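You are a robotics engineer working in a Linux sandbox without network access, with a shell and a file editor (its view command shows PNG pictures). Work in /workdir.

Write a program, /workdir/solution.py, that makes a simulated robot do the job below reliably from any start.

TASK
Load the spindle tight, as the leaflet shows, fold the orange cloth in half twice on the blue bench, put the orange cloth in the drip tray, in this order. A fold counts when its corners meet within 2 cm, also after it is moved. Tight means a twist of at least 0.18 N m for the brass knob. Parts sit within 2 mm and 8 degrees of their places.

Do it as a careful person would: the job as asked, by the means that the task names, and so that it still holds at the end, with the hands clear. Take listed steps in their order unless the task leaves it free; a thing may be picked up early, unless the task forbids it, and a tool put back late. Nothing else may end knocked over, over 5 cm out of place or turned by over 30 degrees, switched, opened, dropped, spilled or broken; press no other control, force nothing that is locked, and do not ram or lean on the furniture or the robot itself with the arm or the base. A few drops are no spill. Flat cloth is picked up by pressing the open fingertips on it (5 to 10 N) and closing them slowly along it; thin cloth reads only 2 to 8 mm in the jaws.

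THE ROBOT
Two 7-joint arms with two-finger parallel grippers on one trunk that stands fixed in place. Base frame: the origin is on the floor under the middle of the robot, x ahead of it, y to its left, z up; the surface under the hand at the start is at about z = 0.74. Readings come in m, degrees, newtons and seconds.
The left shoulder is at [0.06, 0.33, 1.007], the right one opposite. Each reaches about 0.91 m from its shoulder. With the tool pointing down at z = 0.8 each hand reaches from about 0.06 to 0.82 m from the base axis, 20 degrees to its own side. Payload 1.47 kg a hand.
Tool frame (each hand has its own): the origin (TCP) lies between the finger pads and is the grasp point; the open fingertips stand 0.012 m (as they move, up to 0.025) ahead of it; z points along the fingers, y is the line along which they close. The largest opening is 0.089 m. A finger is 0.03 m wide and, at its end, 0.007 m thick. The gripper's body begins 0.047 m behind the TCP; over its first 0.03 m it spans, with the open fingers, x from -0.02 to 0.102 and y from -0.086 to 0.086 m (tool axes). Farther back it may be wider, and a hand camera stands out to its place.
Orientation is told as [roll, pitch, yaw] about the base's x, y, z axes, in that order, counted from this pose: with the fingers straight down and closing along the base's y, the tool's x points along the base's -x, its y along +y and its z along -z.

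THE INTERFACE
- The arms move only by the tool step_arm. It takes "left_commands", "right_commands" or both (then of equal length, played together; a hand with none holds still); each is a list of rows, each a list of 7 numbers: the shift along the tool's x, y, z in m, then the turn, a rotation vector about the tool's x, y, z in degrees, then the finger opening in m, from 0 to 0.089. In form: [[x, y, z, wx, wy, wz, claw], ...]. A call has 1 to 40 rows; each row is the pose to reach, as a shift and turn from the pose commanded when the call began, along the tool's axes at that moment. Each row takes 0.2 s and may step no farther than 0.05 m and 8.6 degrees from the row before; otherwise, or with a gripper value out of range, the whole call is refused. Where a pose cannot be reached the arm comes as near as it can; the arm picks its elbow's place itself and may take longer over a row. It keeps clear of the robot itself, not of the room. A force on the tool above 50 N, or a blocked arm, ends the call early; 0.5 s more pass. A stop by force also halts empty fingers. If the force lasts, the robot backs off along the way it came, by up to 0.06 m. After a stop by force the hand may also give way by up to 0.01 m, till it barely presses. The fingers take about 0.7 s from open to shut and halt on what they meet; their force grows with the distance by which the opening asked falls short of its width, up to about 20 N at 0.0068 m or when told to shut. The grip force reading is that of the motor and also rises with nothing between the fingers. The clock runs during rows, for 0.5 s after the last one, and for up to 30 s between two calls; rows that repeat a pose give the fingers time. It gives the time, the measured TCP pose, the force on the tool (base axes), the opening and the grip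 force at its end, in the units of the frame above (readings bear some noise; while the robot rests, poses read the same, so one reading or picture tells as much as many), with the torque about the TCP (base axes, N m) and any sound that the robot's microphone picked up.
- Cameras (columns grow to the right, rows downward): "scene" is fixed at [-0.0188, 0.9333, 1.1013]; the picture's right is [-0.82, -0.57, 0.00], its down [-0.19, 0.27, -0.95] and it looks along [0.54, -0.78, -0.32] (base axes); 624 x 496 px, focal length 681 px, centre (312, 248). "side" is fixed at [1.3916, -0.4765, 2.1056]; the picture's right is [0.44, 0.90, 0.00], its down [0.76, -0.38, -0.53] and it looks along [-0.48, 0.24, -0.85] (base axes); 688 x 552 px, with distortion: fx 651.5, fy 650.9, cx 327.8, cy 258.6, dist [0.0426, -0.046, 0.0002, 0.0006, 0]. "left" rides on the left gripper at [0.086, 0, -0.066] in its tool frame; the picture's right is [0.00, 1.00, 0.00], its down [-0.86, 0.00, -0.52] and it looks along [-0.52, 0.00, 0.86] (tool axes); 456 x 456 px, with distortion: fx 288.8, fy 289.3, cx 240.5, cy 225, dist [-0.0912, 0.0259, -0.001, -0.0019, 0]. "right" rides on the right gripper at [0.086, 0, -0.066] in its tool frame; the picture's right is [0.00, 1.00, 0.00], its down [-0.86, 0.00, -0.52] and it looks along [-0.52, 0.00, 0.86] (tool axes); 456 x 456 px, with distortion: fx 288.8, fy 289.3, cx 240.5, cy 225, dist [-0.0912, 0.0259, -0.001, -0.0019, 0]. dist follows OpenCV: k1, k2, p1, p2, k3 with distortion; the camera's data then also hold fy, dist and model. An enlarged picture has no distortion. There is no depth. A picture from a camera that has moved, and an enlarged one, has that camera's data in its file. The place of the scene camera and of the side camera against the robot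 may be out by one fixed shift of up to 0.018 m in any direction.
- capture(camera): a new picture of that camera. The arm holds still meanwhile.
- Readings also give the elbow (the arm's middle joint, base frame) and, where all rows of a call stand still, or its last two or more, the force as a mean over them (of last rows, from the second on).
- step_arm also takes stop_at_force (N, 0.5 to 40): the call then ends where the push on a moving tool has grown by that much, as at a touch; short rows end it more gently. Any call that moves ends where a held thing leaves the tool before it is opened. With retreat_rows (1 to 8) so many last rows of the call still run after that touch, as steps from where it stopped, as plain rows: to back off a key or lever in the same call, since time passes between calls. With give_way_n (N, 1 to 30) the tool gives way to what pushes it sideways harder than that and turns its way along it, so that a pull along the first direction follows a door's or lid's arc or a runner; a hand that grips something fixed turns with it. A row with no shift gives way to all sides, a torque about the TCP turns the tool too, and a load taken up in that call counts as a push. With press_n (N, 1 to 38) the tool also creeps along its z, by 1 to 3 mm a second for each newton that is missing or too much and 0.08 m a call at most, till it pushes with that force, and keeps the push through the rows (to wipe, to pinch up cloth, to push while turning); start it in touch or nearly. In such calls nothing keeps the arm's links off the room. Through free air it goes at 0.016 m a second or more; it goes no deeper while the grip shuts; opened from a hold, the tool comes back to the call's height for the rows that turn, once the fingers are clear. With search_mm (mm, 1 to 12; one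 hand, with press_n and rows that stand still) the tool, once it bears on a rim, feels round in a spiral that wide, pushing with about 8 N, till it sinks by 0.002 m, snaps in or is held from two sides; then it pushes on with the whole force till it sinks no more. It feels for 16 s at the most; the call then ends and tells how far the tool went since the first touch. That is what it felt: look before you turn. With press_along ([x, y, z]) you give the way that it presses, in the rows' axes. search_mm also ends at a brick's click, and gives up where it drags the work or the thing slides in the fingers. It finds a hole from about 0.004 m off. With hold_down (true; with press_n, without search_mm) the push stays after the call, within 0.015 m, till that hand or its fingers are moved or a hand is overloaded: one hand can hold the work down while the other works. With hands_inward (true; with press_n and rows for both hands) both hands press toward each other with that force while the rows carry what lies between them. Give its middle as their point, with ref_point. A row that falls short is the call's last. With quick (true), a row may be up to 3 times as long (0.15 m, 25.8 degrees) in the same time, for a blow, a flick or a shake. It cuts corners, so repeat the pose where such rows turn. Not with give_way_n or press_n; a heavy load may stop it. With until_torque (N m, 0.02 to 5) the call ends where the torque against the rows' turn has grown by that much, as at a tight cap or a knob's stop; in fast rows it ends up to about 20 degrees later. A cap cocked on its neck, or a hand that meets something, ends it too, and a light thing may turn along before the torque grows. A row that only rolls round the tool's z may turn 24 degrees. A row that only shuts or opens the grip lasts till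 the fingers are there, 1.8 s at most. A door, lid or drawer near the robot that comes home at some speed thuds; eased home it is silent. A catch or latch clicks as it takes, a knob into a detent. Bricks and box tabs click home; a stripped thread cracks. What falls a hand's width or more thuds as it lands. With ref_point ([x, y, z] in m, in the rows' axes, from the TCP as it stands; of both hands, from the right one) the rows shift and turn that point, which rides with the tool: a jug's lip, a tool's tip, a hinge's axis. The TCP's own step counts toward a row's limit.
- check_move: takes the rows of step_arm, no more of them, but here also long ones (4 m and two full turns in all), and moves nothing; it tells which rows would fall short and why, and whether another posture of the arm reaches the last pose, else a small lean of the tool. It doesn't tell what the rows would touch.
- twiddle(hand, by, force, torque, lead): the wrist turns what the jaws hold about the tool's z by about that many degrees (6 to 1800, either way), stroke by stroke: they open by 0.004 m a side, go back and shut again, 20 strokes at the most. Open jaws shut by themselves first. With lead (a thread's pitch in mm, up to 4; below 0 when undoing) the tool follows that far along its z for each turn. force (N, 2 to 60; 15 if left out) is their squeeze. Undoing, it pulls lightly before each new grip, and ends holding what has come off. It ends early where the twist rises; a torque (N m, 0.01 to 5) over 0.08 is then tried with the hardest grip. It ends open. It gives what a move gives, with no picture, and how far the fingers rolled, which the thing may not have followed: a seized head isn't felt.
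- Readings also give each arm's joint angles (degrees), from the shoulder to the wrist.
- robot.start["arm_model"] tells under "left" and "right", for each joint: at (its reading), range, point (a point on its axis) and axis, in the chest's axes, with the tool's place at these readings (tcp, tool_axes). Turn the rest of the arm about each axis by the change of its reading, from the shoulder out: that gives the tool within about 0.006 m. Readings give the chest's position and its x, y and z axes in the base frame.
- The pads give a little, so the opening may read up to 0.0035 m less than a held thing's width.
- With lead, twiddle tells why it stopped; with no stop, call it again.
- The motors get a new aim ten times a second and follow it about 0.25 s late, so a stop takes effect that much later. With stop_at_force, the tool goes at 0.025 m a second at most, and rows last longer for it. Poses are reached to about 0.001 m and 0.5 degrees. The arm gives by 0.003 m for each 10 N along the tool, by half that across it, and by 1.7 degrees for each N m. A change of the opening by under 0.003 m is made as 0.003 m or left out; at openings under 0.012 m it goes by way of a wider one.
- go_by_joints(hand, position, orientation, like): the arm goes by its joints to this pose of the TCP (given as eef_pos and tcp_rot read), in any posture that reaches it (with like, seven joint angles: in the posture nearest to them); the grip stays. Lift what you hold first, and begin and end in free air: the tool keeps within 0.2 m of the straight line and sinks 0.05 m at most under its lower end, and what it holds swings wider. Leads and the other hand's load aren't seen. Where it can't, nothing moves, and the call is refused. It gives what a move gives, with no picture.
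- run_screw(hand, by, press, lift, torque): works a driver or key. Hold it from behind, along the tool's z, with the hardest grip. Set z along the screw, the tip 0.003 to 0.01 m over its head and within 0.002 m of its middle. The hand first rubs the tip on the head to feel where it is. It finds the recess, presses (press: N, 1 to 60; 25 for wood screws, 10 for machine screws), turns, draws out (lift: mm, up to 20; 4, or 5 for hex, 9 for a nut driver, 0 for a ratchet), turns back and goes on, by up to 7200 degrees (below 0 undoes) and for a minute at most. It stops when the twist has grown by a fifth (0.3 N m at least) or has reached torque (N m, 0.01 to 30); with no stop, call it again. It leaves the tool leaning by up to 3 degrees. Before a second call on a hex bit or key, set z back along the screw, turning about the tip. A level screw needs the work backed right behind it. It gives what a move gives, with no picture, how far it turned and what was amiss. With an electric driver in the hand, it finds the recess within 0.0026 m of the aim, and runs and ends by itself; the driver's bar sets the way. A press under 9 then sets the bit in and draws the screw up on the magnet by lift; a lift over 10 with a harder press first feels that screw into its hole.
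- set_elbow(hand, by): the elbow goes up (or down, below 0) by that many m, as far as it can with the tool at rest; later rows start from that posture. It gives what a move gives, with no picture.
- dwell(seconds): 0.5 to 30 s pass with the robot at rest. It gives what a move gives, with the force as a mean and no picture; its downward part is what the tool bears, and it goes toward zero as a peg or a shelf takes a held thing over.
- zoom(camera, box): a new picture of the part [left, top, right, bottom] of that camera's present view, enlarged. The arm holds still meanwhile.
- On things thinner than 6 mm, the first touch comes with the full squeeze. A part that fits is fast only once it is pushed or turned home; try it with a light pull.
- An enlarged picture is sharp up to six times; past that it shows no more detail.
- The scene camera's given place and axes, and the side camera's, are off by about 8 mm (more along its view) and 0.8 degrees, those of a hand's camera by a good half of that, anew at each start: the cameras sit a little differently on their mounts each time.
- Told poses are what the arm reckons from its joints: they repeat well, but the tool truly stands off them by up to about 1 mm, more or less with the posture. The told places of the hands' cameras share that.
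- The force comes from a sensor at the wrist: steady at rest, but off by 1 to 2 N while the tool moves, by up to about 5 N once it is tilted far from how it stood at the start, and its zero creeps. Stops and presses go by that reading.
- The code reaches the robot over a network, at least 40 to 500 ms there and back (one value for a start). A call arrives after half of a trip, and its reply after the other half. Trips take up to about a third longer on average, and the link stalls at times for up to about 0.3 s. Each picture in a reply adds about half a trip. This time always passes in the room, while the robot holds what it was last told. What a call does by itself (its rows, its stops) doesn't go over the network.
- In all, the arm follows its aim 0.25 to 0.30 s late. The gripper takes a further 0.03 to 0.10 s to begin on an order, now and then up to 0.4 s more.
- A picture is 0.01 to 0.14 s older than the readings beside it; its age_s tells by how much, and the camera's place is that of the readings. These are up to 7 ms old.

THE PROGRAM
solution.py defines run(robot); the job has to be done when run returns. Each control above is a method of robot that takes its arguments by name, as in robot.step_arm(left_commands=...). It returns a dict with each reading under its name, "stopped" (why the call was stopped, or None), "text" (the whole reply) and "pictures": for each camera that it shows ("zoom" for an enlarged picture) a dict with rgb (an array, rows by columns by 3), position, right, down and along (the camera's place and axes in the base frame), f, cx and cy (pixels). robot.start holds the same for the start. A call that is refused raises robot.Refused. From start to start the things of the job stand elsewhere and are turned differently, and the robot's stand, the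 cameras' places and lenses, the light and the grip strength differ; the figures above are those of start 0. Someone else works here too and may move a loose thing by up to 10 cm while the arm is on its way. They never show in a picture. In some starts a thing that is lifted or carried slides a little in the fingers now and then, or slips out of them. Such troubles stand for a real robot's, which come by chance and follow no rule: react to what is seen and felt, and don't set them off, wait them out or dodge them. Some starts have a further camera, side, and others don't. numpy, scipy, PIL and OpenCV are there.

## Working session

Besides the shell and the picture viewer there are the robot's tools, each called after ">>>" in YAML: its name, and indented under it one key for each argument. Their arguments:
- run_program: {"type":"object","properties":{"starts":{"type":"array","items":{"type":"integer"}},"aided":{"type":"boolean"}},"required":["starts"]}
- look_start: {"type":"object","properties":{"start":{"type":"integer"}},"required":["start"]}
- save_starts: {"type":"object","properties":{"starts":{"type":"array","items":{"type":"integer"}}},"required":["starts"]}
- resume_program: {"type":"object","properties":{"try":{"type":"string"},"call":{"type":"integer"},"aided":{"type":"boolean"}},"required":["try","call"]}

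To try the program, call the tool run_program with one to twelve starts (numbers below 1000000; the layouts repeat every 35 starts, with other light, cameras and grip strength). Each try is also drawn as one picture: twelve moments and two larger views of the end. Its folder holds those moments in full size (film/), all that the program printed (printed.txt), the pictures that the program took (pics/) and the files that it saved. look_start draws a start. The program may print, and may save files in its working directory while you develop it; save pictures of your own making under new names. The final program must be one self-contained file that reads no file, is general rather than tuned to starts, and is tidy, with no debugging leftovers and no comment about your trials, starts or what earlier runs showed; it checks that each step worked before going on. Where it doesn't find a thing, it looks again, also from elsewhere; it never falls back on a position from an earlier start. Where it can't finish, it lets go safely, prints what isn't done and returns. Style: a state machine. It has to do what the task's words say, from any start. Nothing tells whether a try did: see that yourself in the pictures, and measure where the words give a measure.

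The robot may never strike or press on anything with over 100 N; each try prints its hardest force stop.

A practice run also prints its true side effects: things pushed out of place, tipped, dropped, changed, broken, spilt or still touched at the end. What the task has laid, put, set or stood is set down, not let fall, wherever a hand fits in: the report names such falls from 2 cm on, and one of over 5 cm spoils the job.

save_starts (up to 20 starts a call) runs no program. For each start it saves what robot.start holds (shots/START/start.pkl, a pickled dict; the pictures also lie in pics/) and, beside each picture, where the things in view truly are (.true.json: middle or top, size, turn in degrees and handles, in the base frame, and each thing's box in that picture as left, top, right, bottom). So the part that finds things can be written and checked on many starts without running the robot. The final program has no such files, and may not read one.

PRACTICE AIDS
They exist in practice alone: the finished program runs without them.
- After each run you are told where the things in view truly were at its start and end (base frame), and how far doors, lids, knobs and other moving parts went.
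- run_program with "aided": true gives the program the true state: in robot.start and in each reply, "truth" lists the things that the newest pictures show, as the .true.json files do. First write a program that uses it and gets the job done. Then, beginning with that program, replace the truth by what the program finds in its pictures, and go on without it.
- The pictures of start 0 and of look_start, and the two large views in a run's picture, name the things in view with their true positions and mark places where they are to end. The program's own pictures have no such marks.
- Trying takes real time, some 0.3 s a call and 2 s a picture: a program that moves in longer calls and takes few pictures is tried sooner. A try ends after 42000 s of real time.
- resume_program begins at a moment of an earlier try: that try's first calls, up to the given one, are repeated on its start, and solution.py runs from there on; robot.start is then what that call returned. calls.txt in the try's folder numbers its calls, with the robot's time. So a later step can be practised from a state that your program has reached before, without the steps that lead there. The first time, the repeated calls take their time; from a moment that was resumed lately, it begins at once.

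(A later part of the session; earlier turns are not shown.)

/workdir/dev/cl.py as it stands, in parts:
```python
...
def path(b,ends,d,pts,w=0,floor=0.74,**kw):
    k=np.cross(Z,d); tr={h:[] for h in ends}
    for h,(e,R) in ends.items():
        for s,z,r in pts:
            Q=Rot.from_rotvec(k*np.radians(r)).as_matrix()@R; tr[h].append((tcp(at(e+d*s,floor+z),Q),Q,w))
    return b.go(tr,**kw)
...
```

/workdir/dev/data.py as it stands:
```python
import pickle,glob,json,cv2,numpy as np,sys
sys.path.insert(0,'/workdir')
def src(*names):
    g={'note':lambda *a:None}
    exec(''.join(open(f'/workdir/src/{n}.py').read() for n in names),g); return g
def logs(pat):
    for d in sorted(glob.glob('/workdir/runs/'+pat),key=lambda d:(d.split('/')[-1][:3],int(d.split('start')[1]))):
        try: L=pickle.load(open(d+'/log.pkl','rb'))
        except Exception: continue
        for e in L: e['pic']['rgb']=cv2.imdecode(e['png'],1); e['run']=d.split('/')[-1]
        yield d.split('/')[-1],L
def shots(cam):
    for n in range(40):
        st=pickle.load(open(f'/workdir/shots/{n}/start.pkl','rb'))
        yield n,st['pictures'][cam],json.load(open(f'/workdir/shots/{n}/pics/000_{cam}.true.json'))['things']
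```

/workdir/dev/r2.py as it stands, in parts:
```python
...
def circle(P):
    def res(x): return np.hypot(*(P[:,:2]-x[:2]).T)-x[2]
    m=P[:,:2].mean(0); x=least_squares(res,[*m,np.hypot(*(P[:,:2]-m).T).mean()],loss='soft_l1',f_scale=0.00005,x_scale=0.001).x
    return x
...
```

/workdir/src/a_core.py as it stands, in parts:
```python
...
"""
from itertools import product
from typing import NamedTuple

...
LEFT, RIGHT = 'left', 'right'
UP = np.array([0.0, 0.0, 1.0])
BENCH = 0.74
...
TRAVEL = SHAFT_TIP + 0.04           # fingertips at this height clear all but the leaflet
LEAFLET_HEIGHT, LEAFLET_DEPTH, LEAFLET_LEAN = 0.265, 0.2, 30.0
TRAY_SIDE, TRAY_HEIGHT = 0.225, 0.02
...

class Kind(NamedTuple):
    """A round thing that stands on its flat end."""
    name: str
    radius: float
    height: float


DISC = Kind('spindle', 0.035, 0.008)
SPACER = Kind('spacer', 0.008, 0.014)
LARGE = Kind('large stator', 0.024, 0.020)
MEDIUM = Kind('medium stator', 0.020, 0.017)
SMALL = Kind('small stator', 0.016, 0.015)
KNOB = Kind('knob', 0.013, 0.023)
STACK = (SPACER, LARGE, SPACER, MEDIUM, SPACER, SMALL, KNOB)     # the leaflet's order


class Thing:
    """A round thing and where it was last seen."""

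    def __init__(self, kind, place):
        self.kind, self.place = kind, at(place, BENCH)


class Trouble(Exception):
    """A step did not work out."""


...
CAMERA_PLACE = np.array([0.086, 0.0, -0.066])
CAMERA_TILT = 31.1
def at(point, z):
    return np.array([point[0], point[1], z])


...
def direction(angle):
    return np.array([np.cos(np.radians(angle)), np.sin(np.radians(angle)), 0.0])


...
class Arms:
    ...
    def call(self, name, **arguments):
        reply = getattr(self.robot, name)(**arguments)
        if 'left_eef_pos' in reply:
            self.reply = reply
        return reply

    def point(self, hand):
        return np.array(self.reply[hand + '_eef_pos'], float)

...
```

```bash
cd /workdir && cp src/b_view.py src/old_b_view.py && cp src/d_job.py src/old_d_job.py && python3 - <<'E'
import re
s=open('src/a_core.py').read()
s=s.replace('''from itertools import product
''','''from functools import cached_property
from itertools import product
''')
old=s[s.index('class Kind(NamedTuple):'):s.index('class Trouble(Exception):')]
new='''class Kind(NamedTuple):
    """A round thing; `rings` are the radii of the round edges on its top when it stands."""
    name: str
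    radius: float
    height: float
    rings: tuple


DISC = Kind('spindle', 0.035, 0.008, (0.035,))
SPACER = Kind('spacer', 0.008, 0.014, (0.0042, 0.0084))
LARGE = Kind('large stator', 0.024, 0.020, (0.0041, 0.0086))
MEDIUM = Kind('medium stator', 0.020, 0.017, (0.0041, 0.0086))
SMALL = Kind('small stator', 0.016, 0.015, (0.0041, 0.0086))
KNOB = Kind('knob', 0.013, 0.023, (0.0121,))
KINDS = (DISC, SPACER, LARGE, MEDIUM, SMALL, KNOB)
STACK = (SPACER, LARGE, SPACER, MEDIUM, SPACER, SMALL, KNOB)     # the leaflet's order


class Thing:
    """A round thing, where it was last seen, and the way its axis points from foot to top."""

    def __init__(self, kind, place, axis=UP):
        self.kind, self.place, self.axis = kind, at(place, BENCH), axis


'''
s=s.replace(old,new)
s=s.replace("LEAFLET_HEIGHT, LEAFLET_DEPTH, LEAFLET_LEAN = 0.265, 0.2, 30.0","LEAFLET_WIDTH, LEAFLET_HEIGHT, LEAFLET_DEPTH, LEAFLET_LEAN = 0.42, 0.265, 0.2, 30.0")
open('src/a_core.py','w').write(s)
E
cat > src/b_view.py <<'E'


# ---------------------------------------------------------------------------------------------
# Pictures
# ---------------------------------------------------------------------------------------------

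class View:
    """A picture with its camera; `fix` is the mount's error (shift, turn) in the camera's axes."""

    def __init__(self, picture, fix):
        self.picture = picture
        told = np.array([picture['right'], picture['down'], picture['along']], float).T
        self.centre = picture['position'] + told @ fix[:3]
        self.axes = told @ Rotation.from_rotvec(fix[3:]).as_matrix()
        self.focal = np.array([picture['f'], picture.get('fy', picture['f'])])
        self.middle = np.array([picture['cx'], picture['cy']])
        self.bend = np.array(picture.get('dist', np.zeros(5)), float)

    def pixels(self, points):
        local = (points - self.centre) @ self.axes
        x, y = np.moveaxis(np.clip(local[..., :2] / np.maximum(local[..., 2:], 1e-6), -3, 3), -1, 0)
        k1, k2, p1, p2, k3 = self.bend
        r2 = x * x + y * y
        radial = 1 + r2 * (k1 + r2 * (k2 + r2 * k3))
        bent = np.stack([x * radial + 2 * p1 * x * y + p2 * (r2 + 2 * x * x),
                         y * radial + 2 * p2 * x * y + p1 * (r2 + 2 * y * y)], -1)
        return (bent * self.focal + self.middle).astype(np.float32)

    def sample(self, image, points, outside=0.0):
        """The image's values at a two-dimensional array of points."""
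        return cv2.remap(image, self.pixels(points), None, cv2.INTER_LINEAR, borderValue=outside)

    def sight_line(self, point):
        return point + np.linspace(0, 1, 100)[:, None] * (self.centre - point)

    @cached_property
    def shade(self):
        return np.log(cv2.GaussianBlur(self.picture['rgb'].astype(np.float32), (0, 0), 0.7) + 8)

    @cached_property
    def tints(self):
        """Blueness, greenness and lightness, each counted from the bench's."""
        red, green, blue = np.moveaxis(self.shade, -1, 0)
        tints = np.dstack([blue - red, green - red, (red + green + blue) / 3])
        lit = tints[tints[..., 2] >= min(np.log(45), np.median(tints[..., 2]))]
        bench = np.median(lit[lit[:, 0] > np.percentile(lit[:, 0], 90) - 0.12], axis=0)
        return np.moveaxis(tints - np.maximum(bench, np.float32([0.17, 0.1, 0])), -1, 0)

    @cached_property
    def bench(self):
        blue, _, light = self.tints
        return np.clip((blue + 0.22) / 0.12, 0, 1) * (light > -0.8)

    @cached_property
    def cloth(self):
        blue, green, light = self.tints
        size = int(self.focal[0] * 0.015) * 2 + 1
        orange = ((blue < -0.7) & (green < -0.42) & (light > -1.0)).astype(np.float32)
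        return cv2.morphologyEx(orange, cv2.MORPH_OPEN, np.ones((size, size), np.uint8))

    @cached_property
    def clutter(self):
        """Whatever is neither bench nor cloth."""
        return 1 - np.maximum(self.bench, cv2.dilate(self.cloth, np.ones((3, 3), np.uint8)))


class Eyes:
    """The hand cameras."""

    def __init__(self, arms):
        self.arms = arms
        self.fix = {hand: np.zeros(6) for hand in (LEFT, RIGHT)}

    def look(self, hand):
        return View(self.arms.call('capture', camera=hand)['pictures'][hand], self.fix[hand])

    def close_up(self, hand, point, size):
        """An enlarged picture of what lies within `size` of the point."""
        lens, axes = self.arms.robot.start['pictures'][hand], self.arms.axes(hand)
        sin, cos = np.sin(np.radians(CAMERA_TILT)), np.cos(np.radians(CAMERA_TILT))
        local = np.array([[0, 1, 0], [-cos, 0, -sin], [-sin, 0, cos]]) @ (
            axes.T @ (point - self.arms.point(hand)) - CAMERA_PLACE)
        middle = local[:2] / local[2] * lens['f'] + [lens['cx'], lens['cy']]
        half = min(lens['f'] * size / local[2], 220)
        middle = np.clip(middle, half, np.array(lens['rgb'].shape[1::-1]) - half)
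        box = [int(round(value)) for value in (*(middle - half), *(middle + half))]
        return View(self.arms.call('zoom', camera=hand, box=box)['pictures']['zoom'], self.fix[hand])

    def calibrate(self, hand, sightings):
        """Fits the mount's error to (view, thing) sightings of one stator from several sides."""
        kind = sightings[0][1].kind
        level, rings = BENCH + kind.height, []
        for view, thing in sightings:
            for radius in kind.rings:
                edge = trace_ring(view, at(thing.place, level), radius)
                rings.append((view.picture, (edge - view.centre) @ view.axes, radius))

        def misfit(guess):
            fix, centre, terms = guess[:6], guess[6:], []
            for picture, rays, radius in rings:
                view = View(picture, fix)
                rays = rays @ view.axes.T
                edge = view.centre + rays * (level - view.centre[2]) / rays[:, 2:]
                terms.append((np.hypot(*(edge[:, :2] - centre).T) - radius) / 0.0005)
            return np.concatenate(terms + [fix[:3] / 0.02, fix[3:] / 0.02])

        fit = least_squares(misfit, np.r_[self.fix[hand], sightings[-1][1].place[:2]],
                            loss='soft_l1', x_scale=0.001)
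        if np.median(np.abs(fit.fun)) > 1:
            raise Trouble('the sightings do not agree')
        self.fix[hand] = fit.x[:6]
        return at(fit.x[6:], BENCH)
E
cat > src/c_vision.py <<'E'


# ---------------------------------------------------------------------------------------------
# Finding round things
# ---------------------------------------------------------------------------------------------

def grid(middle, half, step, yaw=0.0):
    """A level square of points; its first index runs along the heading `yaw`."""
    ticks = np.arange(-round(half / step), round(half / step) + 1) * step
    return middle + ticks[:, None, None] * direction(yaw) + ticks[:, None] * direction(yaw + 90)


def band(inner, outer):
    """Weights that average over a ring of so many cells, and each cell's bearing from its middle."""
    ticks = np.arange(-int(outer + 1), int(outer + 1) + 1)
    cells = np.add.outer(ticks, 1j * ticks)
    weights = np.clip(np.minimum(np.abs(cells) - inner, outer - np.abs(cells)) + 0.5, 0, 1)
    return weights / weights.sum(), np.angle(cells)


def peak(score):
    return np.unravel_index(score.argmax(), score.shape)


def footprints(view, kind, points, step):
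    """How well a standing thing of this kind at each point would fill its outline, and no more."""
    top = view.sample(view.clutter, points + UP * kind.height, 0.5)
    both = np.minimum(top, view.sample(view.clutter, points + UP * 0.2 * kind.height, 0.5))
    radius, gap = kind.radius / step, 0.001 / step
    whole, rim, round_it = (cv2.filter2D(image, -1, band(inner, outer)[0]) for image, inner, outer in (
        (top, -1, radius - gap), (top, radius - 4 * gap, radius - gap),
        (both, radius + 1.5 * gap, radius + 4.5 * gap)))
    return np.minimum(whole, rim) - round_it


def trace_ring(view, centre, radius, reach=0.001):
    """The points of the sharpest edge near a level circle."""
    rays = np.array([direction(angle) for angle in range(0, 360, 5)])
    offsets = np.linspace(-reach, reach, 33)
    colours = np.exp(view.sample(view.shade, centre + rays[:, None] * (radius + offsets)[:, None]))
    steep = np.linalg.norm(np.gradient(colours, axis=1), axis=2)
    best = steep.max(1)
    weights = np.maximum(steep - 0.6 * best[:, None], 1e-9)
    edge = centre + rays * (radius + weights @ offsets / weights.sum(1))[:, None]
    return edge[best >= 0.3 * np.median(best)]


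def find_rings(view, radii, centre, reach):
    """The middle of level concentric edges within `reach` of `centre`, and how clear they are."""
    step = 0.0003 + 0.005 * radii[-1]
    points = grid(centre, radii[-1] + reach + 4 * step, step)
    along, across = np.gradient(cv2.GaussianBlur(view.sample(view.shade, points), (0, 0), 1), axis=(0, 1))
    edges = ((along + 1j * across) ** 2).mean(-1)       # squared, so either polarity counts
    edges /= np.abs(edges) + 0.02 ** 2
    score = 0
    for radius in radii:
        weights, bearing = band(radius / step - 1, radius / step + 1)
        score += (cv2.filter2D(edges.real, -1, weights * np.cos(2 * bearing))
                  + cv2.filter2D(edges.imag, -1, weights * np.sin(2 * bearing))) / len(radii)
    score[np.linalg.norm(points - centre, axis=2) > reach] = 0
    centre = points[peak(score)]
    edge = [trace_ring(view, centre, radius)[:, :2] for radius in radii]
    fit = least_squares(lambda x: np.concatenate([np.hypot(*(ring - x[:2]).T) - radius * x[2]
                                                  for ring, radius in zip(edge, radii)]),
                        [*centre[:2], 1.0], loss='soft_l1', f_scale=1e-4, x_scale=[1e-3, 1e-3, 0.1])
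    return at(fit.x, centre[2]), score.max()


def locate(view, kind, guess, reach=0.012):
    """The standing thing of this kind near `guess`, or None."""
    centre, score = find_rings(view, kind.rings, at(guess, BENCH + kind.height), reach)
    return Thing(kind, centre) if score > 0.4 else None


def identify(view, guess):
    """The thing that a close-up shows near `guess`, or None."""
    points, fits = grid(guess, 0.055, 0.0006), []
    for kind in KINDS:
        score = footprints(view, kind, points, 0.0006)
        score[np.linalg.norm(points - guess, axis=2) > 0.012] = 0
        fits.append((score.max(), kind, points[peak(score)]))
    score, kind, place = max(fits, key=lambda fit: fit[0])
    return locate(view, kind, place, 0.005) if score > 0.4 else None


def find_spots(view, middle, half):
    """The places within `half` of `middle` where something round seems to be, the clearest first."""
    points, spots = grid(middle, half, 0.002), []
    scores = np.array([footprints(view, kind, points, 0.002) for kind in KINDS])
    while scores.max() > 0.4:
        which, *cell = peak(scores)
        spots.append(points[tuple(cell)])
        for score, kind in zip(scores, KINDS):
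            score[np.linalg.norm(points - spots[-1], axis=2) < KINDS[which].radius + 0.8 * kind.radius] = 0
    return spots


# ---------------------------------------------------------------------------------------------
# Finding the leaflet, the cloth and the tray
# ---------------------------------------------------------------------------------------------

class Leaflet(NamedTuple):
    """The middle of the leaflet's front edge on the bench, and the level way that it leans."""
    place: np.ndarray
    yaw: float

    def distance(self, points):
        side, depth, height = np.array([direction(self.yaw + 90), direction(self.yaw), UP]) @ (
            points - self.place).T
        lean = np.radians(LEAFLET_LEAN)
        return np.max([height * np.sin(lean) - depth * np.cos(lean), depth - LEAFLET_DEPTH,
                       np.abs(side) - LEAFLET_WIDTH / 2, height - LEAFLET_HEIGHT], axis=0).min()


def best_turned(score_of, middle, half, step, yaws):
    """The score, place and yaw of the highest peak of `score_of` over turned grids."""
    fits = []
    for yaw in yaws:
        points = grid(middle, half, step, yaw)
        score = score_of(points)
        fits.append((score.max(), points[peak(score)], yaw))
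    return max(fits, key=lambda fit: fit[0])


def find_leaflet(view, middle):
    """Looks for a long straight edge with the bench before it and white paper behind it."""
    paper, step = view.clutter * (view.tints[2] > -0.1), 0.003

    def score_of(points):
        edge = np.roll(view.sample(paper, points), -1, 0) * np.roll(view.sample(view.bench, points), 1, 0)
        return cv2.blur(edge, (round(LEAFLET_WIDTH / step), 1), borderType=cv2.BORDER_CONSTANT)

    score, place, yaw = best_turned(score_of, middle, 0.36, step, np.arange(-40.0, 41.0))
    return Leaflet(place, yaw) if score > 0.35 else None


def find_tray(view, middle):
    """The tray's middle on the bench and its yaw, or None."""
    step = 0.003
    inner, outer = (2 * round(side / step / 2) + 1 for side in (TRAY_SIDE - 0.004, TRAY_SIDE + 0.03))

    def score_of(points):
        clutter = view.sample(view.clutter, points, 0.5)
        round_it = (cv2.boxFilter(clutter, -1, (outer, outer), normalize=False)
                    - cv2.boxFilter(clutter, -1, (inner, inner), normalize=False))
        return (cv2.blur(view.sample(1 - view.bench, points, 0.5), (inner, inner))
                - round_it / (outer ** 2 - inner ** 2))

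    score, place, yaw = best_turned(score_of, at(middle, BENCH + TRAY_HEIGHT), 0.33, step,
                                    np.arange(-45.0, 45.0, 1.5))
    return (at(place, BENCH), yaw) if score > 0.55 else None


class Cloth(NamedTuple):
    """The rectangle that the cloth covers; `yaw` is the heading of its length, roughly ahead."""
    middle: np.ndarray
    yaw: float
    length: float
    width: float
    whole: bool         # nothing hid its outline

    @property
    def ahead(self):
        return direction(self.yaw)

    @property
    def left(self):
        return direction(self.yaw + 90)


def find_cloth(view, middle, thickness=0.002):
    """The cloth within sight, or None."""
    step = 0.0015
    points = grid(at(middle, BENCH + thickness), 0.42, step)
    mask = (view.sample(view.cloth, points) > 0.5).astype(np.uint8)
    outlines = cv2.findContours(mask, cv2.RETR_EXTERNAL, cv2.CHAIN_APPROX_NONE)[0]
    outline = max(outlines, key=cv2.contourArea, default=None)
    if outline is None or cv2.contourArea(outline) * step ** 2 < 0.004:
        return None
    edge = points[outline[:, 0, 1], outline[:, 0, 0]]
    yaw = (45 - cv2.minAreaRect(outline)[2]) % 90 - 45
    axes = np.array([direction(yaw), direction(yaw + 90), UP])
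    low, high = np.percentile(edge @ axes.T, [8, 92], axis=0)
    middle = (low + high) / 2 @ axes
    beyond = edge + 0.008 * (edge - middle) / np.linalg.norm(edge - middle, axis=1, keepdims=True)
    hidden = view.sample(view.tints[2], beyond[None], -9.0) < -1.1
    return Cloth(at(middle, BENCH), yaw, *(high - low + step)[:2], hidden.mean() < 0.04)
E
cat > dev/t1.py <<'E'
import sys,time; sys.path.insert(0,'/workdir/dev')
from data import *
g=src('a_core','b_view','c_vision'); globals().update(g)
np.set_printoptions(precision=1,suppress=True,linewidth=220)
NAMES = {'dipping spindle': DISC, 'white spacer': SPACER, 'large stator': LARGE, 'medium stator': MEDIUM, 'small stator': SMALL, 'brass knob': KNOB}
K={k.name:k for k in KINDS}
if __name__=='__main__':
  for name,L in logs(sys.argv[1]):
    for e in L:
        v=View(e['pic'],np.zeros(6)); t0=time.time()
        if e['state']=='survey' and e['kind_of']=='capture':
            lf=find_leaflet(v,np.array([.68,.23,BENCH])); T=[t for t in e['truth'] if t['name']=='leaflet']; t1=time.time()
            s=''
            if lf and T: n=direction(T[0]['yaw']+90); d=lf.place-(at(T[0]['centre'],BENCH)-n*0.0965); s=f"leaf err {d@n*1000:.0f} {d@np.cross(UP,n)*1000:.0f} yaw {(lf.yaw-T[0]['yaw']-90+180)%360-180:.0f}"
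            elif lf: s='leaf?'
            sp=find_spots(v,np.array([.5,.2,BENCH]),0.4); T=[t for t in e['truth'] if t['name'] in NAMES]
            d=np.array([[np.linalg.norm((p-t['centre'])[:2]) for t in T] for p in sp])
            print(name,e['n'],s,len(sp),'maxerr',round(d.min(0)[d.min(0)<0.02].max()*1000),'missed',[(t['name'],t['centre'][:2]) for t,x in zip(T,d.min(0)) if x>0.02],'extra',[tuple(np.round(p[:2],2).tolist()) for p,x in zip(sp,d.min(1)) if x>0.02],round(t1-t0,1),round(time.time()-t1,1))
E
python3 dev/t1.py '03[01]_start*'
```

```text
030_start0 4  53 maxerr 6 missed [('white spacer', [0.641, 0.12])] extra [(0.31, 0.47), (0.62, 0.5), (0.6, 0.5), (0.4, 0.5), (0.26, -0.06), (0.44, 0.5), (0.56, 0.5), (0.58, 0.5), (0.52, 0.5), (0.37, 0.49), (0.48, 0.5), (0.42, 0.5), (0.34, 0.5), (0.46, 0.5), (0.26, 0.06), (0.39, 0.5), (0.5, 0.5), (0.26, 0.34), (0.63, 0.5), (0.29, 0.47), (0.26, 0.09), (0.26, 0.12), (0.26, 0.43), (0.26, 0.39), (0.26, 0.26), (0.26, 0.21), (0.26, -0.04), (0.26, 0.23), (0.26, 0.44), (0.26, 0.32), (0.26, 0.41), (0.26, 0.19), (0.26, 0.28), (0.26, 0.37), (0.26, 0.16), (0.26, 0.46), (0.26, 0.31), (0.26, 0.14), (0.26, 0.1), (0.26, -0.02), (0.26, 0.01), (0.27, 0.48), (0.26, 0.02), (0.26, 0.04), (0.26, 0.07), (0.26, 0.18)] 1.0 1.8
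030_start0 6 leaf err 3 10 yaw -1 56 maxerr 10 missed [] extra [(0.43, 0.1), (0.49, 0.46), (0.26, -0.03), (0.72, 0.5), (0.26, 0.17), (0.26, 0.15), (0.26, 0.35), (0.27, 0.39), (0.27, 0.32), (0.27, 0.28), (0.27, 0.44), (0.26, 0.47), (0.27, 0.2), (0.27, 0.42), (0.27, 0.24), (0.26, 0.37), (0.26, 0.3), (0.31, 0.5), (0.26, 0.22), (0.65, 0.5), (0.73, 0.07), (0.69, 0.5), (0.59, 0.5), (0.43, 0.44), (0.72, 0.47), (0.61, 0.5), (0.63, 0.5), (0.53, 0.5), (0.57, 0.5), (0.55, 0.5), (0.51, 0.5), (0.29, 0.5), (0.67, 0.5), (0.45, 0.44), (0.39, 0.13), (0.26, -0.02), (0.74, 0.5), (0.41, 0.12), (0.46, 0.45), (0.72, 0.26), (0.72, 0.23), (0.72, 0.21), (0.72, 0.17), (0.27, 0.01), (0.72, 0.19), (0.72, 0.28), (0.37, 0.13), (0.72, 0.33)] 0.8 1.9
030_start3 4  53 maxerr 4 missed [] extra [(0.67, 0.36), (0.63, 0.5), (0.61, 0.5), (0.31, 0.49), (0.25, -0.06), (0.34, 0.5), (0.55, 0.5), (0.4, 0.5), (0.25, 0.05), (0.44, 0.5), (0.48, 0.5), (0.58, 0.5), (0.52, 0.5), (0.37, 0.5), (0.46, 0.5), (0.42, 0.5), (0.29, 0.49), (0.25, 0.07), (0.27, 0.5), (0.25, 0.12), (0.25, 0.14), (0.25, -0.04), (0.25, 0.01), (0.25, 0.4), (0.25, 0.34), (0.25, 0.1), (0.25, 0.16), (0.25, 0.21), (0.25, 0.41), (0.25, 0.28), (0.25, 0.43), (0.25, 0.44), (0.25, 0.36), (0.25, -0.01), (0.25, 0.32), (0.25, 0.38), (0.25, 0.47), (0.25, 0.25), (0.25, 0.03), (0.25, 0.3), (0.25, 0.23), (0.25, 0.19), (0.25, -0.02), (0.65, 0.5), (0.7, 0.39)] 0.7 1.9
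030_start3 6 leaf err 4 -7 yaw 0 57 maxerr 17 missed [] extra [(0.25, 0.46), (0.25, 0.44), (0.49, 0.47), (0.25, 0.17), (0.25, 0.41), (0.25, 0.32), (0.25, 0.12), (0.25, 0.48), (0.25, 0.35), (0.25, 0.15), (0.25, 0.28), (0.25, 0.26), (0.25, 0.38), (0.25, 0.24), (0.25, 0.21), (0.25, 0.3), (0.72, 0.5), (0.25, 0.19), (0.25, 0.11), (0.43, 0.46), (0.7, 0.4), (0.68, 0.5), (0.33, 0.5), (0.64, 0.5), (0.76, 0.5), (0.79, 0.5), (0.81, 0.5), (0.62, 0.5), (0.37, 0.11), (0.56, 0.5), (0.59, 0.5), (0.75, 0.5), (0.53, 0.5), (0.88, 0.5), (0.57, 0.5), (0.84, 0.5), (0.86, 0.5), (0.89, 0.5), (0.28, 0.5), (0.45, 0.46), (0.66, 0.5), (0.47, 0.46), (0.31, 0.5), (0.27, 0.5), (0.7, 0.5), (0.38, 0.1), (0.7, -0.01), (0.39, 0.09), (0.25, 0.25)] 0.8 2.2
031_start0 4  51 maxerr 6 missed [('white spacer', [0.641, 0.12])] extra [(0.31, 0.47), (0.62, 0.5), (0.6, 0.5), (0.26, -0.06), (0.4, 0.5), (0.56, 0.5), (0.44, 0.5), (0.58, 0.5), (0.38, 0.5), (0.54, 0.5), (0.52, 0.5), (0.48, 0.5), (0.46, 0.5), (0.36, 0.5), (0.34, 0.5), (0.42, 0.5), (0.26, 0.06), (0.26, 0.11), (0.26, 0.09), (0.28, 0.48), (0.64, 0.5), (0.26, 0.34), (0.26, 0.23), (0.26, 0.21), (0.26, -0.04), (0.26, 0.39), (0.26, 0.43), (0.26, 0.13), (0.26, 0.25), (0.26, 0.41), (0.26, 0.37), (0.26, 0.32), (0.26, 0.45), (0.26, -0.02), (0.26, 0.01), (0.26, 0.29), (0.26, 0.46), (0.26, 0.16), (0.26, 0.19), (0.26, 0.02), (0.26, 0.27), (0.26, 0.15), (0.26, 0.04), (0.26, 0.07)] 0.8 1.8
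031_start0 6 leaf err 3 10 yaw -1 56 maxerr 10 missed [] extra [(0.43, 0.1), (0.49, 0.46), (0.26, -0.04), (0.26, 0.17), (0.72, 0.5), (0.27, 0.38), (0.26, 0.14), (0.27, 0.32), (0.27, 0.35), (0.27, 0.46), (0.27, 0.24), (0.27, 0.41), (0.26, 0.29), (0.27, 0.27), (0.27, 0.2), (0.26, 0.43), (0.26, 0.48), (0.31, 0.5), (0.27, 0.22), (0.69, 0.5), (0.43, 0.44), (0.61, 0.5), (0.73, 0.06), (0.63, 0.5), (0.59, 0.5), (0.72, 0.47), (0.65, 0.5), (0.57, 0.5), (0.66, 0.5), (0.54, 0.5), (0.53, 0.5), (0.29, 0.5), (0.51, 0.5), (0.45, 0.44), (0.39, 0.13), (0.7, 0.5), (0.74, 0.5), (0.26, 0.37), (0.4, 0.12), (0.72, 0.29), (0.72, 0.26), (0.72, 0.22), (0.73, 0.09), (0.72, 0.34), (0.72, 0.32), (0.27, 0.0), (0.27, 0.5), (0.72, 0.2)] 0.8 1.9
031_start0 82  49 maxerr 7 missed [('white spacer', [0.641, 0.12])] extra [(0.31, 0.47), (0.63, 0.5), (0.6, 0.5), (0.26, -0.06), (0.52, 0.5), (0.56, 0.5), (0.4, 0.5), (0.38, 0.5), (0.51, 0.5), (0.48, 0.5), (0.35, 0.5), (0.58, 0.5), (0.44, 0.5), (0.49, 0.5), (0.33, 0.5), (0.54, 0.5), (0.42, 0.5), (0.26, 0.06), (0.26, 0.14), (0.29, 0.48), (0.26, -0.04), (0.26, 0.43), (0.26, 0.2), (0.26, 0.47), (0.26, 0.11), (0.26, 0.0), (0.26, 0.34), (0.27, 0.48), (0.26, -0.02), (0.26, 0.17), (0.26, 0.08), (0.26, 0.4), (0.26, 0.02), (0.26, 0.25), (0.26, 0.37), (0.26, 0.32), (0.26, 0.28), (0.26, 0.42), (0.26, 0.23), (0.26, 0.04), (0.26, 0.45), (0.26, 0.36), (0.26, 0.3), (0.64, 0.5), (0.37, 0.5)] 0.7 1.9
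031_start0 84 leaf err 3 10 yaw -1 59 maxerr 8 missed [] extra [(0.43, 0.1), (0.49, 0.46), (0.26, -0.03), (0.72, 0.5), (0.27, 0.17), (0.27, 0.45), (0.26, 0.14), (0.27, 0.24), (0.27, 0.32), (0.27, 0.39), (0.26, 0.36), (0.27, 0.42), (0.27, 0.28), (0.27, 0.2), (0.27, 0.26), (0.31, 0.5), (0.26, 0.37), (0.27, 0.47), (0.26, 0.3), (0.66, 0.5), (0.27, 0.22), (0.63, 0.5), (0.43, 0.44), (0.73, 0.06), (0.68, 0.5), (0.53, 0.5), (0.61, 0.5), (0.28, 0.5), (0.5, 0.5), (0.55, 0.5), (0.3, 0.5), (0.57, 0.5), (0.72, 0.47), (0.59, 0.5), (0.65, 0.5), (0.26, 0.16), (0.45, 0.45), (0.39, 0.13), (0.7, 0.5), (0.27, -0.02), (0.74, 0.5), (0.41, 0.12), (0.72, 0.22), (0.72, 0.27), (0.72, 0.17), (0.72, 0.23), (0.72, 0.42), (0.72, 0.29), (0.72, 0.44), (0.72, 0.13), (0.72, 0.2), (0.72, 0.25), (0.27, 0.0), (0.73, 0.08)] 0.8 2.1
031_start1 4  61 maxerr 4 missed [] extra [(0.32, 0.47), (0.63, 0.49), (0.22, 0.09), (0.61, 0.49), (0.2, -0.06), (0.68, 0.35), (0.68, 0.39), (0.21, 0.44), (0.65, 0.49), (0.21, 0.01), (0.21, 0.13), (0.21, 0.21), (0.21, 0.41), (0.21, 0.33), (0.21, 0.17), (0.21, 0.39), (0.21, 0.22), (0.21, 0.05), (0.21, 0.35), (0.21, 0.19), (0.21, 0.27), (0.21, 0.03), (0.21, -0.01), (0.59, 0.49), (0.21, 0.37), (0.21, 0.25), (0.21, 0.15), (0.54, 0.49), (0.21, -0.03), (0.55, 0.49), (0.21, 0.3), (0.68, 0.34), (0.21, 0.46), (0.43, 0.49), (0.52, 0.49), (0.46, 0.49), (0.49, 0.49), (0.45, 0.49), (0.4, 0.49), (0.57, 0.49), (0.36, 0.49), (0.38, 0.49), (0.53, 0.39), (0.68, 0.37), (0.26, 0.48), (0.24, 0.48), (0.34, 0.49), (0.29, 0.47), (0.21, 0.11), (0.68, 0.32), (0.21, 0.08), (0.21, 0.42), (0.2, 0.06)] 0.7 2.2
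031_start1 6 leaf err 1 -3 yaw 0 62 maxerr 6 missed [('brass knob', [0.38, 0.07])] extra [(0.21, 0.21), (0.21, 0.27), (0.22, 0.29), (0.22, 0.31), (0.21, 0.25), (0.23, 0.34), (0.23, 0.36), (0.21, 0.18), (0.23, 0.38), (0.25, 0.44), (0.25, 0.47), (0.24, 0.42), (0.43, 0.09), (0.23, 0.39), (0.21, 0.23), (0.49, 0.46), (0.21, 0.11), (0.21, 0.13), (0.21, 0.15), (0.7, 0.49), (0.31, 0.5), (0.43, 0.44), (0.61, 0.5), (0.29, 0.5), (0.66, 0.5), (0.54, 0.5), (0.27, 0.5), (0.52, 0.5), (0.56, 0.5), (0.58, 0.5), (0.81, 0.5), (0.63, 0.5), (0.79, 0.5), (0.86, 0.5), (0.51, 0.5), (0.69, 0.4), (0.73, 0.5), (0.84, 0.5), (0.75, 0.5), (0.88, 0.5), (0.38, 0.13), (0.77, 0.5), (0.47, 0.44), (0.45, 0.44), (0.65, 0.5), (0.68, 0.5), (0.4, 0.12), (0.64, 0.0), (0.21, 0.16), (0.9, 0.49), (0.41, 0.11), (0.23, 0.3), (0.24, 0.32), (0.24, 0.35), (0.27, -0.01)] 0.8 2.1
031_start3 4  57 maxerr 3 missed [] extra [(0.67, 0.36), (0.63, 0.5), (0.61, 0.5), (0.31, 0.49), (0.33, 0.5), (0.25, -0.06), (0.45, 0.5), (0.43, 0.5), (0.48, 0.5), (0.39, 0.5), (0.55, 0.5), (0.58, 0.5), (0.51, 0.5), (0.37, 0.5), (0.25, 0.05), (0.41, 0.5), (0.35, 0.5), (0.53, 0.5), (0.28, 0.5), (0.25, 0.07), (0.27, 0.5), (0.25, 0.11), (0.25, 0.14), (0.25, 0.4), (0.25, 0.01), (0.25, 0.09), (0.25, 0.43), (0.25, 0.16), (0.25, 0.47), (0.25, 0.32), (0.25, 0.35), (0.25, 0.19), (0.25, -0.0), (0.25, 0.39), (0.25, -0.04), (0.25, 0.12), (0.25, 0.45), (0.25, 0.25), (0.25, 0.28), (0.25, 0.37), (0.25, 0.03), (0.25, -0.03), (0.7, 0.39), (0.25, 0.21), (0.25, 0.3), (0.25, 0.42), (0.25, 0.48), (0.3, 0.5), (0.64, 0.5)] 0.7 1.7
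031_start3 6 leaf err 4 -7 yaw 0 58 maxerr 15 missed [] extra [(0.25, 0.45), (0.25, 0.47), (0.25, 0.42), (0.49, 0.47), (0.25, 0.17), (0.25, 0.35), (0.25, 0.32), (0.25, 0.23), (0.25, 0.37), (0.25, 0.39), (0.25, 0.12), (0.25, 0.29), (0.25, 0.14), (0.25, 0.25), (0.25, 0.21), (0.25, 0.33), (0.71, 0.5), (0.25, 0.26), (0.25, 0.19), (0.42, 0.46), (0.33, 0.5), (0.68, 0.5), (0.7, 0.4), (0.66, 0.5), (0.75, 0.5), (0.77, 0.5), (0.37, 0.11), (0.8, 0.5), (0.58, 0.5), (0.61, 0.5), (0.63, 0.5), (0.55, 0.5), (0.82, 0.5), (0.87, 0.5), (0.53, 0.5), (0.85, 0.5), (0.89, 0.5), (0.28, 0.5), (0.27, 0.5), (0.3, 0.5), (0.47, 0.46), (0.45, 0.46), (0.25, 0.49), (0.25, 0.1), (0.7, -0.01), (0.38, 0.1), (0.73, 0.5), (0.4, 0.1), (0.25, 0.3), (0.7, 0.5)] 0.7 1.9
031_start3 106  50 maxerr 4 missed [('white spacer', [0.687, 0.042])] extra [(0.63, 0.5), (0.61, 0.5), (0.31, 0.49), (0.25, -0.06), (0.4, 0.5), (0.48, 0.5), (0.25, 0.05), (0.51, 0.5), (0.46, 0.5), (0.43, 0.5), (0.35, 0.5), (0.38, 0.5), (0.55, 0.5), (0.33, 0.5), (0.53, 0.5), (0.58, 0.5), (0.25, 0.07), (0.28, 0.5), (0.25, 0.13), (0.25, 0.4), (0.25, 0.1), (0.3, 0.49), (0.25, 0.01), (0.25, 0.16), (0.25, 0.44), (0.25, -0.01), (0.25, 0.42), (0.25, 0.21), (0.25, -0.03), (0.25, 0.34), (0.25, 0.23), (0.25, 0.47), (0.25, 0.19), (0.25, 0.46), (0.25, 0.09), (0.25, 0.28), (0.25, 0.25), (0.25, 0.38), (0.25, 0.32), (0.25, 0.03), (0.67, 0.36), (0.25, 0.36), (0.25, 0.15), (0.25, 0.3), (0.26, 0.5), (0.7, 0.39), (0.64, 0.5)] 0.7 1.7
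031_start3 108 leaf err 4 -7 yaw 0 55 maxerr 6 missed [] extra [(0.25, 0.45), (0.25, 0.47), (0.25, 0.42), (0.42, 0.07), (0.5, 0.47), (0.25, 0.17), (0.25, 0.37), (0.71, 0.5), (0.25, 0.35), (0.25, 0.32), (0.25, 0.39), (0.25, 0.12), (0.25, 0.24), (0.25, 0.29), (0.25, 0.14), (0.25, 0.4), (0.25, 0.22), (0.25, 0.19), (0.25, 0.27), (0.25, 0.33), (0.25, 0.49), (0.33, 0.5), (0.7, 0.4), (0.89, 0.5), (0.82, 0.5), (0.84, 0.5), (0.79, 0.5), (0.42, 0.46), (0.28, 0.5), (0.68, 0.5), (0.3, 0.5), (0.37, 0.11), (0.75, 0.5), (0.86, 0.5), (0.65, 0.5), (0.53, 0.5), (0.59, 0.5), (0.62, 0.5), (0.76, 0.5), (0.44, 0.46), (0.57, 0.5), (0.55, 0.5), (0.26, 0.5), (0.6, 0.5), (0.4, 0.1), (0.47, 0.46), (0.38, 0.1), (0.7, -0.01), (0.7, 0.5), (0.25, 0.25), (0.73, 0.5)] 0.8 1.9
031_start5 4 leaf err 2 -45 yaw -1 48 maxerr 9 missed [] extra [(0.33, 0.46), (0.67, 0.31), (0.68, 0.47), (0.66, 0.29), (0.26, -0.06), (0.67, 0.35), (0.26, 0.09), (0.26, 0.05), (0.26, 0.13), (0.26, 0.11), (0.26, -0.04), (0.26, 0.35), (0.26, 0.01), (0.26, 0.37), (0.26, 0.3), (0.26, -0.03), (0.26, 0.2), (0.34, 0.48), (0.26, 0.33), (0.26, 0.42), (0.26, 0.27), (0.26, 0.4), (0.26, 0.23), (0.26, 0.15), (0.31, 0.46), (0.26, 0.03), (0.28, 0.46), (0.26, 0.07), (0.26, 0.28), (0.26, 0.16), (0.26, 0.44), (0.26, 0.25), (0.26, -0.01), (0.67, 0.33), (0.26, 0.18), (0.69, 0.44), (0.26, 0.6), (0.47, 0.6), (0.67, 0.4), (0.68, 0.38)] 0.7 1.7
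031_start5 6 leaf err 7 6 yaw 0 41 maxerr 10 missed [('large stator', [0.429, 0.468])] extra [(0.38, 0.14), (0.44, 0.09), (0.5, 0.45), (0.28, 0.48), (0.28, 0.43), (0.27, 0.31), (0.26, 0.13), (0.27, 0.4), (0.29, 0.51), (0.26, 0.15), (0.27, 0.34), (0.28, 0.44), (0.28, 0.47), (0.27, 0.29), (0.27, 0.38), (0.35, 0.13), (0.27, 0.25), (0.27, 0.27), (0.29, 0.53), (0.27, 0.17), (0.27, 0.2), (0.27, 0.23), (0.27, 0.35), (0.74, 0.6), (0.27, 0.22), (0.66, 0.12), (0.28, 0.5), (0.45, 0.43), (0.4, 0.12), (0.32, 0.51), (0.46, 0.44), (0.41, 0.11), (0.69, 0.52), (0.26, 0.11)] 0.8 1.5
031_start5 138 leaf err 2 -42 yaw -1 40 maxerr 5 missed [] extra [(0.33, 0.46), (0.67, 0.31), (0.68, 0.47), (0.66, 0.29), (0.26, -0.06), (0.67, 0.35), (0.26, 0.14), (0.26, 0.1), (0.26, 0.06), (0.26, 0.12), (0.26, 0.08), (0.26, 0.2), (0.26, -0.04), (0.26, 0.27), (0.26, 0.01), (0.26, 0.31), (0.26, 0.17), (0.26, 0.39), (0.26, 0.29), (0.29, 0.47), (0.26, 0.37), (0.26, 0.42), (0.26, -0.02), (0.26, 0.23), (0.26, 0.03), (0.26, 0.35), (0.26, 0.33), (0.34, 0.48), (0.26, 0.45), (0.26, 0.25), (0.31, 0.46), (0.67, 0.33), (0.69, 0.44), (0.26, 0.18), (0.48, 0.6), (0.67, 0.4), (0.67, 0.38), (0.66, 0.28)] 0.7 1.5
031_start5 140 leaf err 7 3 yaw 0 39 maxerr 7 missed [] extra [(0.37, 0.14), (0.44, 0.09), (0.5, 0.45), (0.28, 0.48), (0.27, 0.17), (0.28, 0.43), (0.36, 0.13), (0.29, 0.51), (0.27, 0.4), (0.28, 0.45), (0.27, 0.32), (0.28, 0.47), (0.27, 0.29), (0.27, 0.38), (0.27, 0.34), (0.27, 0.25), (0.27, 0.23), (0.27, 0.14), (0.27, 0.27), (0.27, 0.21), (0.27, 0.2), (0.29, 0.53), (0.27, 0.36), (0.73, 0.6), (0.27, 0.12), (0.71, 0.6), (0.74, 0.6), (0.28, 0.5), (0.66, 0.12), (0.44, 0.43), (0.4, 0.12), (0.69, 0.52), (0.41, 0.11), (0.46, 0.43), (0.32, 0.51), (0.29, -0.02), (0.42, 0.11)] 0.8 1.4
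031_start14 4  50 maxerr 14 missed [('dipping spindle', [0.687, 0.16])] extra [(0.52, 0.56), (0.5, 0.56), (0.45, 0.56), (0.4, 0.55), (0.36, 0.56), (0.47, 0.56), (0.43, 0.55), (0.33, 0.56), (0.38, 0.55), (0.3, -0.06), (0.32, 0.56), (0.3, 0.54), (0.54, 0.56), (0.3, 0.05), (0.3, -0.02), (0.3, 0.09), (0.3, 0.02), (0.3, -0.04), (0.3, 0.07), (0.3, 0.15), (0.3, 0.34), (0.3, 0.18), (0.3, 0.24), (0.3, 0.3), (0.3, 0.25), (0.3, 0.27), (0.3, 0.37), (0.3, 0.31), (0.3, 0.12), (0.3, 0.14), (0.3, 0.4), (0.3, 0.2), (0.3, 0.49), (0.3, 0.01), (0.3, 0.44), (0.3, 0.42), (0.3, 0.38), (0.3, 0.51), (0.46, 0.54), (0.35, 0.54), (0.3, 0.22), (0.3, 0.46), (0.48, 0.54)] 0.7 1.8
031_start14 6 leaf err 10 -2 yaw 0 80 maxerr 12 missed [] extra [(0.73, 0.14), (0.84, 0.56), (0.87, 0.56), (0.82, 0.56), (0.74, 0.56), (0.47, 0.5), (0.3, -0.04), (0.89, 0.57), (0.41, 0.07), (0.78, 0.56), (0.7, 0.56), (0.8, 0.39), (0.57, 0.56), (0.64, 0.56), (0.54, 0.56), (0.68, 0.56), (0.59, 0.56), (0.52, 0.56), (0.49, 0.56), (0.61, 0.56), (0.66, 0.56), (0.62, 0.56), (0.8, 0.56), (0.4, 0.47), (0.47, 0.56), (0.72, 0.56), (0.3, 0.16), (0.3, 0.13), (0.78, -0.02), (0.34, 0.1), (0.3, 0.33), (0.3, 0.42), (0.43, 0.48), (0.3, 0.24), (0.3, 0.36), (0.3, 0.46), (0.3, 0.12), (0.37, 0.09), (0.3, 0.2), (0.3, 0.39), (0.3, 0.31), (0.76, 0.56), (0.3, 0.28), (0.3, 0.48), (0.3, 0.18), (0.3, 0.45), (0.3, 0.5), (0.78, 0.05), (0.3, 0.22), (0.79, 0.31), (0.39, 0.08), (0.79, 0.2), (0.78, 0.12), (0.79, 0.23), (0.78, 0.16), (0.45, 0.48), (0.78, 0.01), (0.79, 0.28), (0.79, 0.35), (0.78, 0.07), (0.8, 0.38), (0.78, 0.09), (0.78, 0.02), (0.78, 0.11), (0.79, 0.26), (0.79, 0.33), (0.79, 0.3), (0.79, 0.19), (0.78, 0.14), (0.79, 0.22), (0.41, 0.05), (0.56, 0.56)] 0.7 2.7
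031_start25 4 leaf err -0 7 yaw -1 72 maxerr 8 missed [] extra [(0.29, 0.48), (0.26, 0.37), (0.62, 0.5), (0.6, 0.49), (0.2, 0.44), (0.66, 0.29), (0.2, -0.05), (0.2, 0.4), (0.2, 0.06), (0.2, 0.24), (0.2, 0.27), (0.2, 0.21), (0.2, 0.02), (0.2, 0.09), (0.2, 0.0), (0.2, 0.12), (0.2, -0.02), (0.2, 0.2), (0.2, 0.15), (0.2, 0.29), (0.2, 0.37), (0.2, 0.31), (0.2, 0.1), (0.2, 0.17), (0.2, 0.04), (0.2, 0.35), (0.54, 0.49), (0.37, 0.49), (0.2, 0.42), (0.2, 0.33), (0.2, 0.46), (0.48, 0.49), (0.31, 0.49), (0.4, 0.49), (0.5, 0.49), (0.44, 0.49), (0.34, 0.49), (0.42, 0.49), (0.55, 0.49), (0.46, 0.49), (0.66, 0.32), (0.52, 0.49), (0.58, 0.49), (0.33, 0.49), (0.26, 0.48), (0.66, 0.3), (0.23, 0.48), (0.67, 0.44), (0.22, 0.49), (0.2, 0.48), (0.64, 0.49), (0.66, 0.27), (0.2, 0.18), (0.19, -0.03), (0.2, 0.23), (0.66, 0.36), (0.2, 0.38), (0.19, 0.07), (0.66, 0.42), (0.66, 0.34), (0.66, 0.4), (0.66, 0.38), (0.36, 0.5), (0.22, 0.47)] 0.7 2.5
031_start25 6 leaf err -0 -8 yaw -1 46 maxerr 8 missed [('white spacer', [0.341, 0.084])] extra [(0.24, 0.36), (0.2, 0.23), (0.2, 0.21), (0.2, 0.17), (0.2, 0.14), (0.2, 0.24), (0.4, 0.07), (0.2, 0.19), (0.2, 0.1), (0.2, 0.12), (0.47, 0.45), (0.24, 0.5), (0.2, 0.26), (0.7, 0.49), (0.66, 0.5), (0.35, 0.11), (0.28, 0.5), (0.64, 0.5), (0.61, 0.5), (0.57, 0.5), (0.51, 0.5), (0.54, 0.5), (0.49, 0.5), (0.26, 0.5), (0.41, 0.44), (0.52, 0.5), (0.59, 0.5), (0.63, 0.5), (0.37, 0.1), (0.73, 0.5), (0.48, 0.47), (0.43, 0.44), (0.45, 0.45), (0.68, 0.5), (0.66, 0.44), (0.38, 0.09), (0.65, 0.03), (0.2, 0.27)] 0.8 1.6
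```

```bash
cd /workdir/dev && cat > t2.py <<'E'
from t1 import *
def spots(view,middle,half,w):
    points,out=grid(middle,half,0.002),[]
    scores=np.array([footprints(view,kind,points,0.002) for kind in KINDS])
    while scores.max()>0.4:
        which,*cell=peak(scores); out.append((points[tuple(cell)],scores.max(),KINDS[which]))
        for score,kind in zip(scores,KINDS): score[np.linalg.norm(points-out[-1][0],axis=2)<KINDS[which].radius+0.8*kind.radius]=0
    return out
tr=[];fa=[]
def views():
    for name,L in logs('031_start*'):
        for e in L[:2]: yield name,e['pic'],e['truth']
    for n,p,T in shots('left'): yield n,p,T
for name,p,T in views():
    v=View(p,np.zeros(6)); T=[t for t in T if t['name'] in NAMES]
    for q,s,k in spots(v,np.array([.5,.2,BENCH]),0.36,1):
        d=[np.linalg.norm((q-t['centre'])[:2]) for t in T]
        if d and min(d)<0.02: t=T[np.argmin(d)]; tr.append((s,k is NAMES[t['name']],name,t['name'],k.name))
        else: fa.append((s,name,k.name,np.round(q[:2],2).tolist(),float(v.sample(v.tints[2],(q+UP*k.height)[None,None])[0,0])))
for n in NAMES: x=np.array([t[0] for t in tr if t[3]==n]); print(n,len(x),np.round(np.percentile(x,[0,5,25,50])*100),'right kind',np.mean([t[1] for t in tr if t[3]==n]).round(2))
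for th in (.5,.55,.6,.65,.7): print(th,sum(f[0]>th for f in fa),sum(f[0]>th and f[4]>-1 for f in fa),sum(t[0]<th for t in tr))
E
python3 t2.py
```

```text
dipping spindle 51 [63. 69. 85. 90.] right kind 1.0
white spacer 149 [42. 55. 85. 90.] right kind 0.99
large stator 50 [45. 66. 88. 93.] right kind 0.94
medium stator 51 [50. 89. 94. 96.] right kind 1.0
small stator 48 [57. 82. 95. 96.] right kind 0.92
brass knob 50 [47. 64. 92. 96.] right kind 0.18
0.5 1344 1099 10
0.55 885 734 15
0.6 560 478 20
0.65 301 239 23
0.7 162 112 24
```

```bash
cd /workdir && python3 - <<'E'
s=open('src/c_vision.py').read()
old=s[s.index('    top = view.sample(view.clutter, points + UP * kind.height, 0.5)'):s.index('def trace_ring')]
new='''    solid = np.minimum(*(view.sample(view.clutter, points + UP * share * kind.height, 0.5)
                         for share in (0.4, 1.0)))
    radius, gap = kind.radius / step, 0.001 / step
    whole, rim, round_it = (cv2.filter2D(solid, -1, band(inner, outer)[0]) for inner, outer in (
        (-1, radius - gap), (radius - 4 * gap, radius - gap), (radius + 1.5 * gap, radius + 4.5 * gap)))
    return np.minimum(whole, rim) - round_it


'''
open('src/c_vision.py','w').write(s.replace(old,new))
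E
cd dev; python3 t2.py
```

```text
dipping spindle 51 [61. 65. 84. 87.] right kind 1.0
white spacer 140 [44. 67. 79. 85.] right kind 0.99
large stator 50 [45. 57. 75. 84.] right kind 0.94
medium stator 51 [48. 79. 86. 90.] right kind 1.0
small stator 49 [43. 60. 87. 90.] right kind 0.92
brass knob 49 [41. 61. 87. 90.] right kind 0.24
0.5 37 16 8
0.55 10 9 11
0.6 3 3 13
0.65 2 2 21
0.7 1 1 33
```

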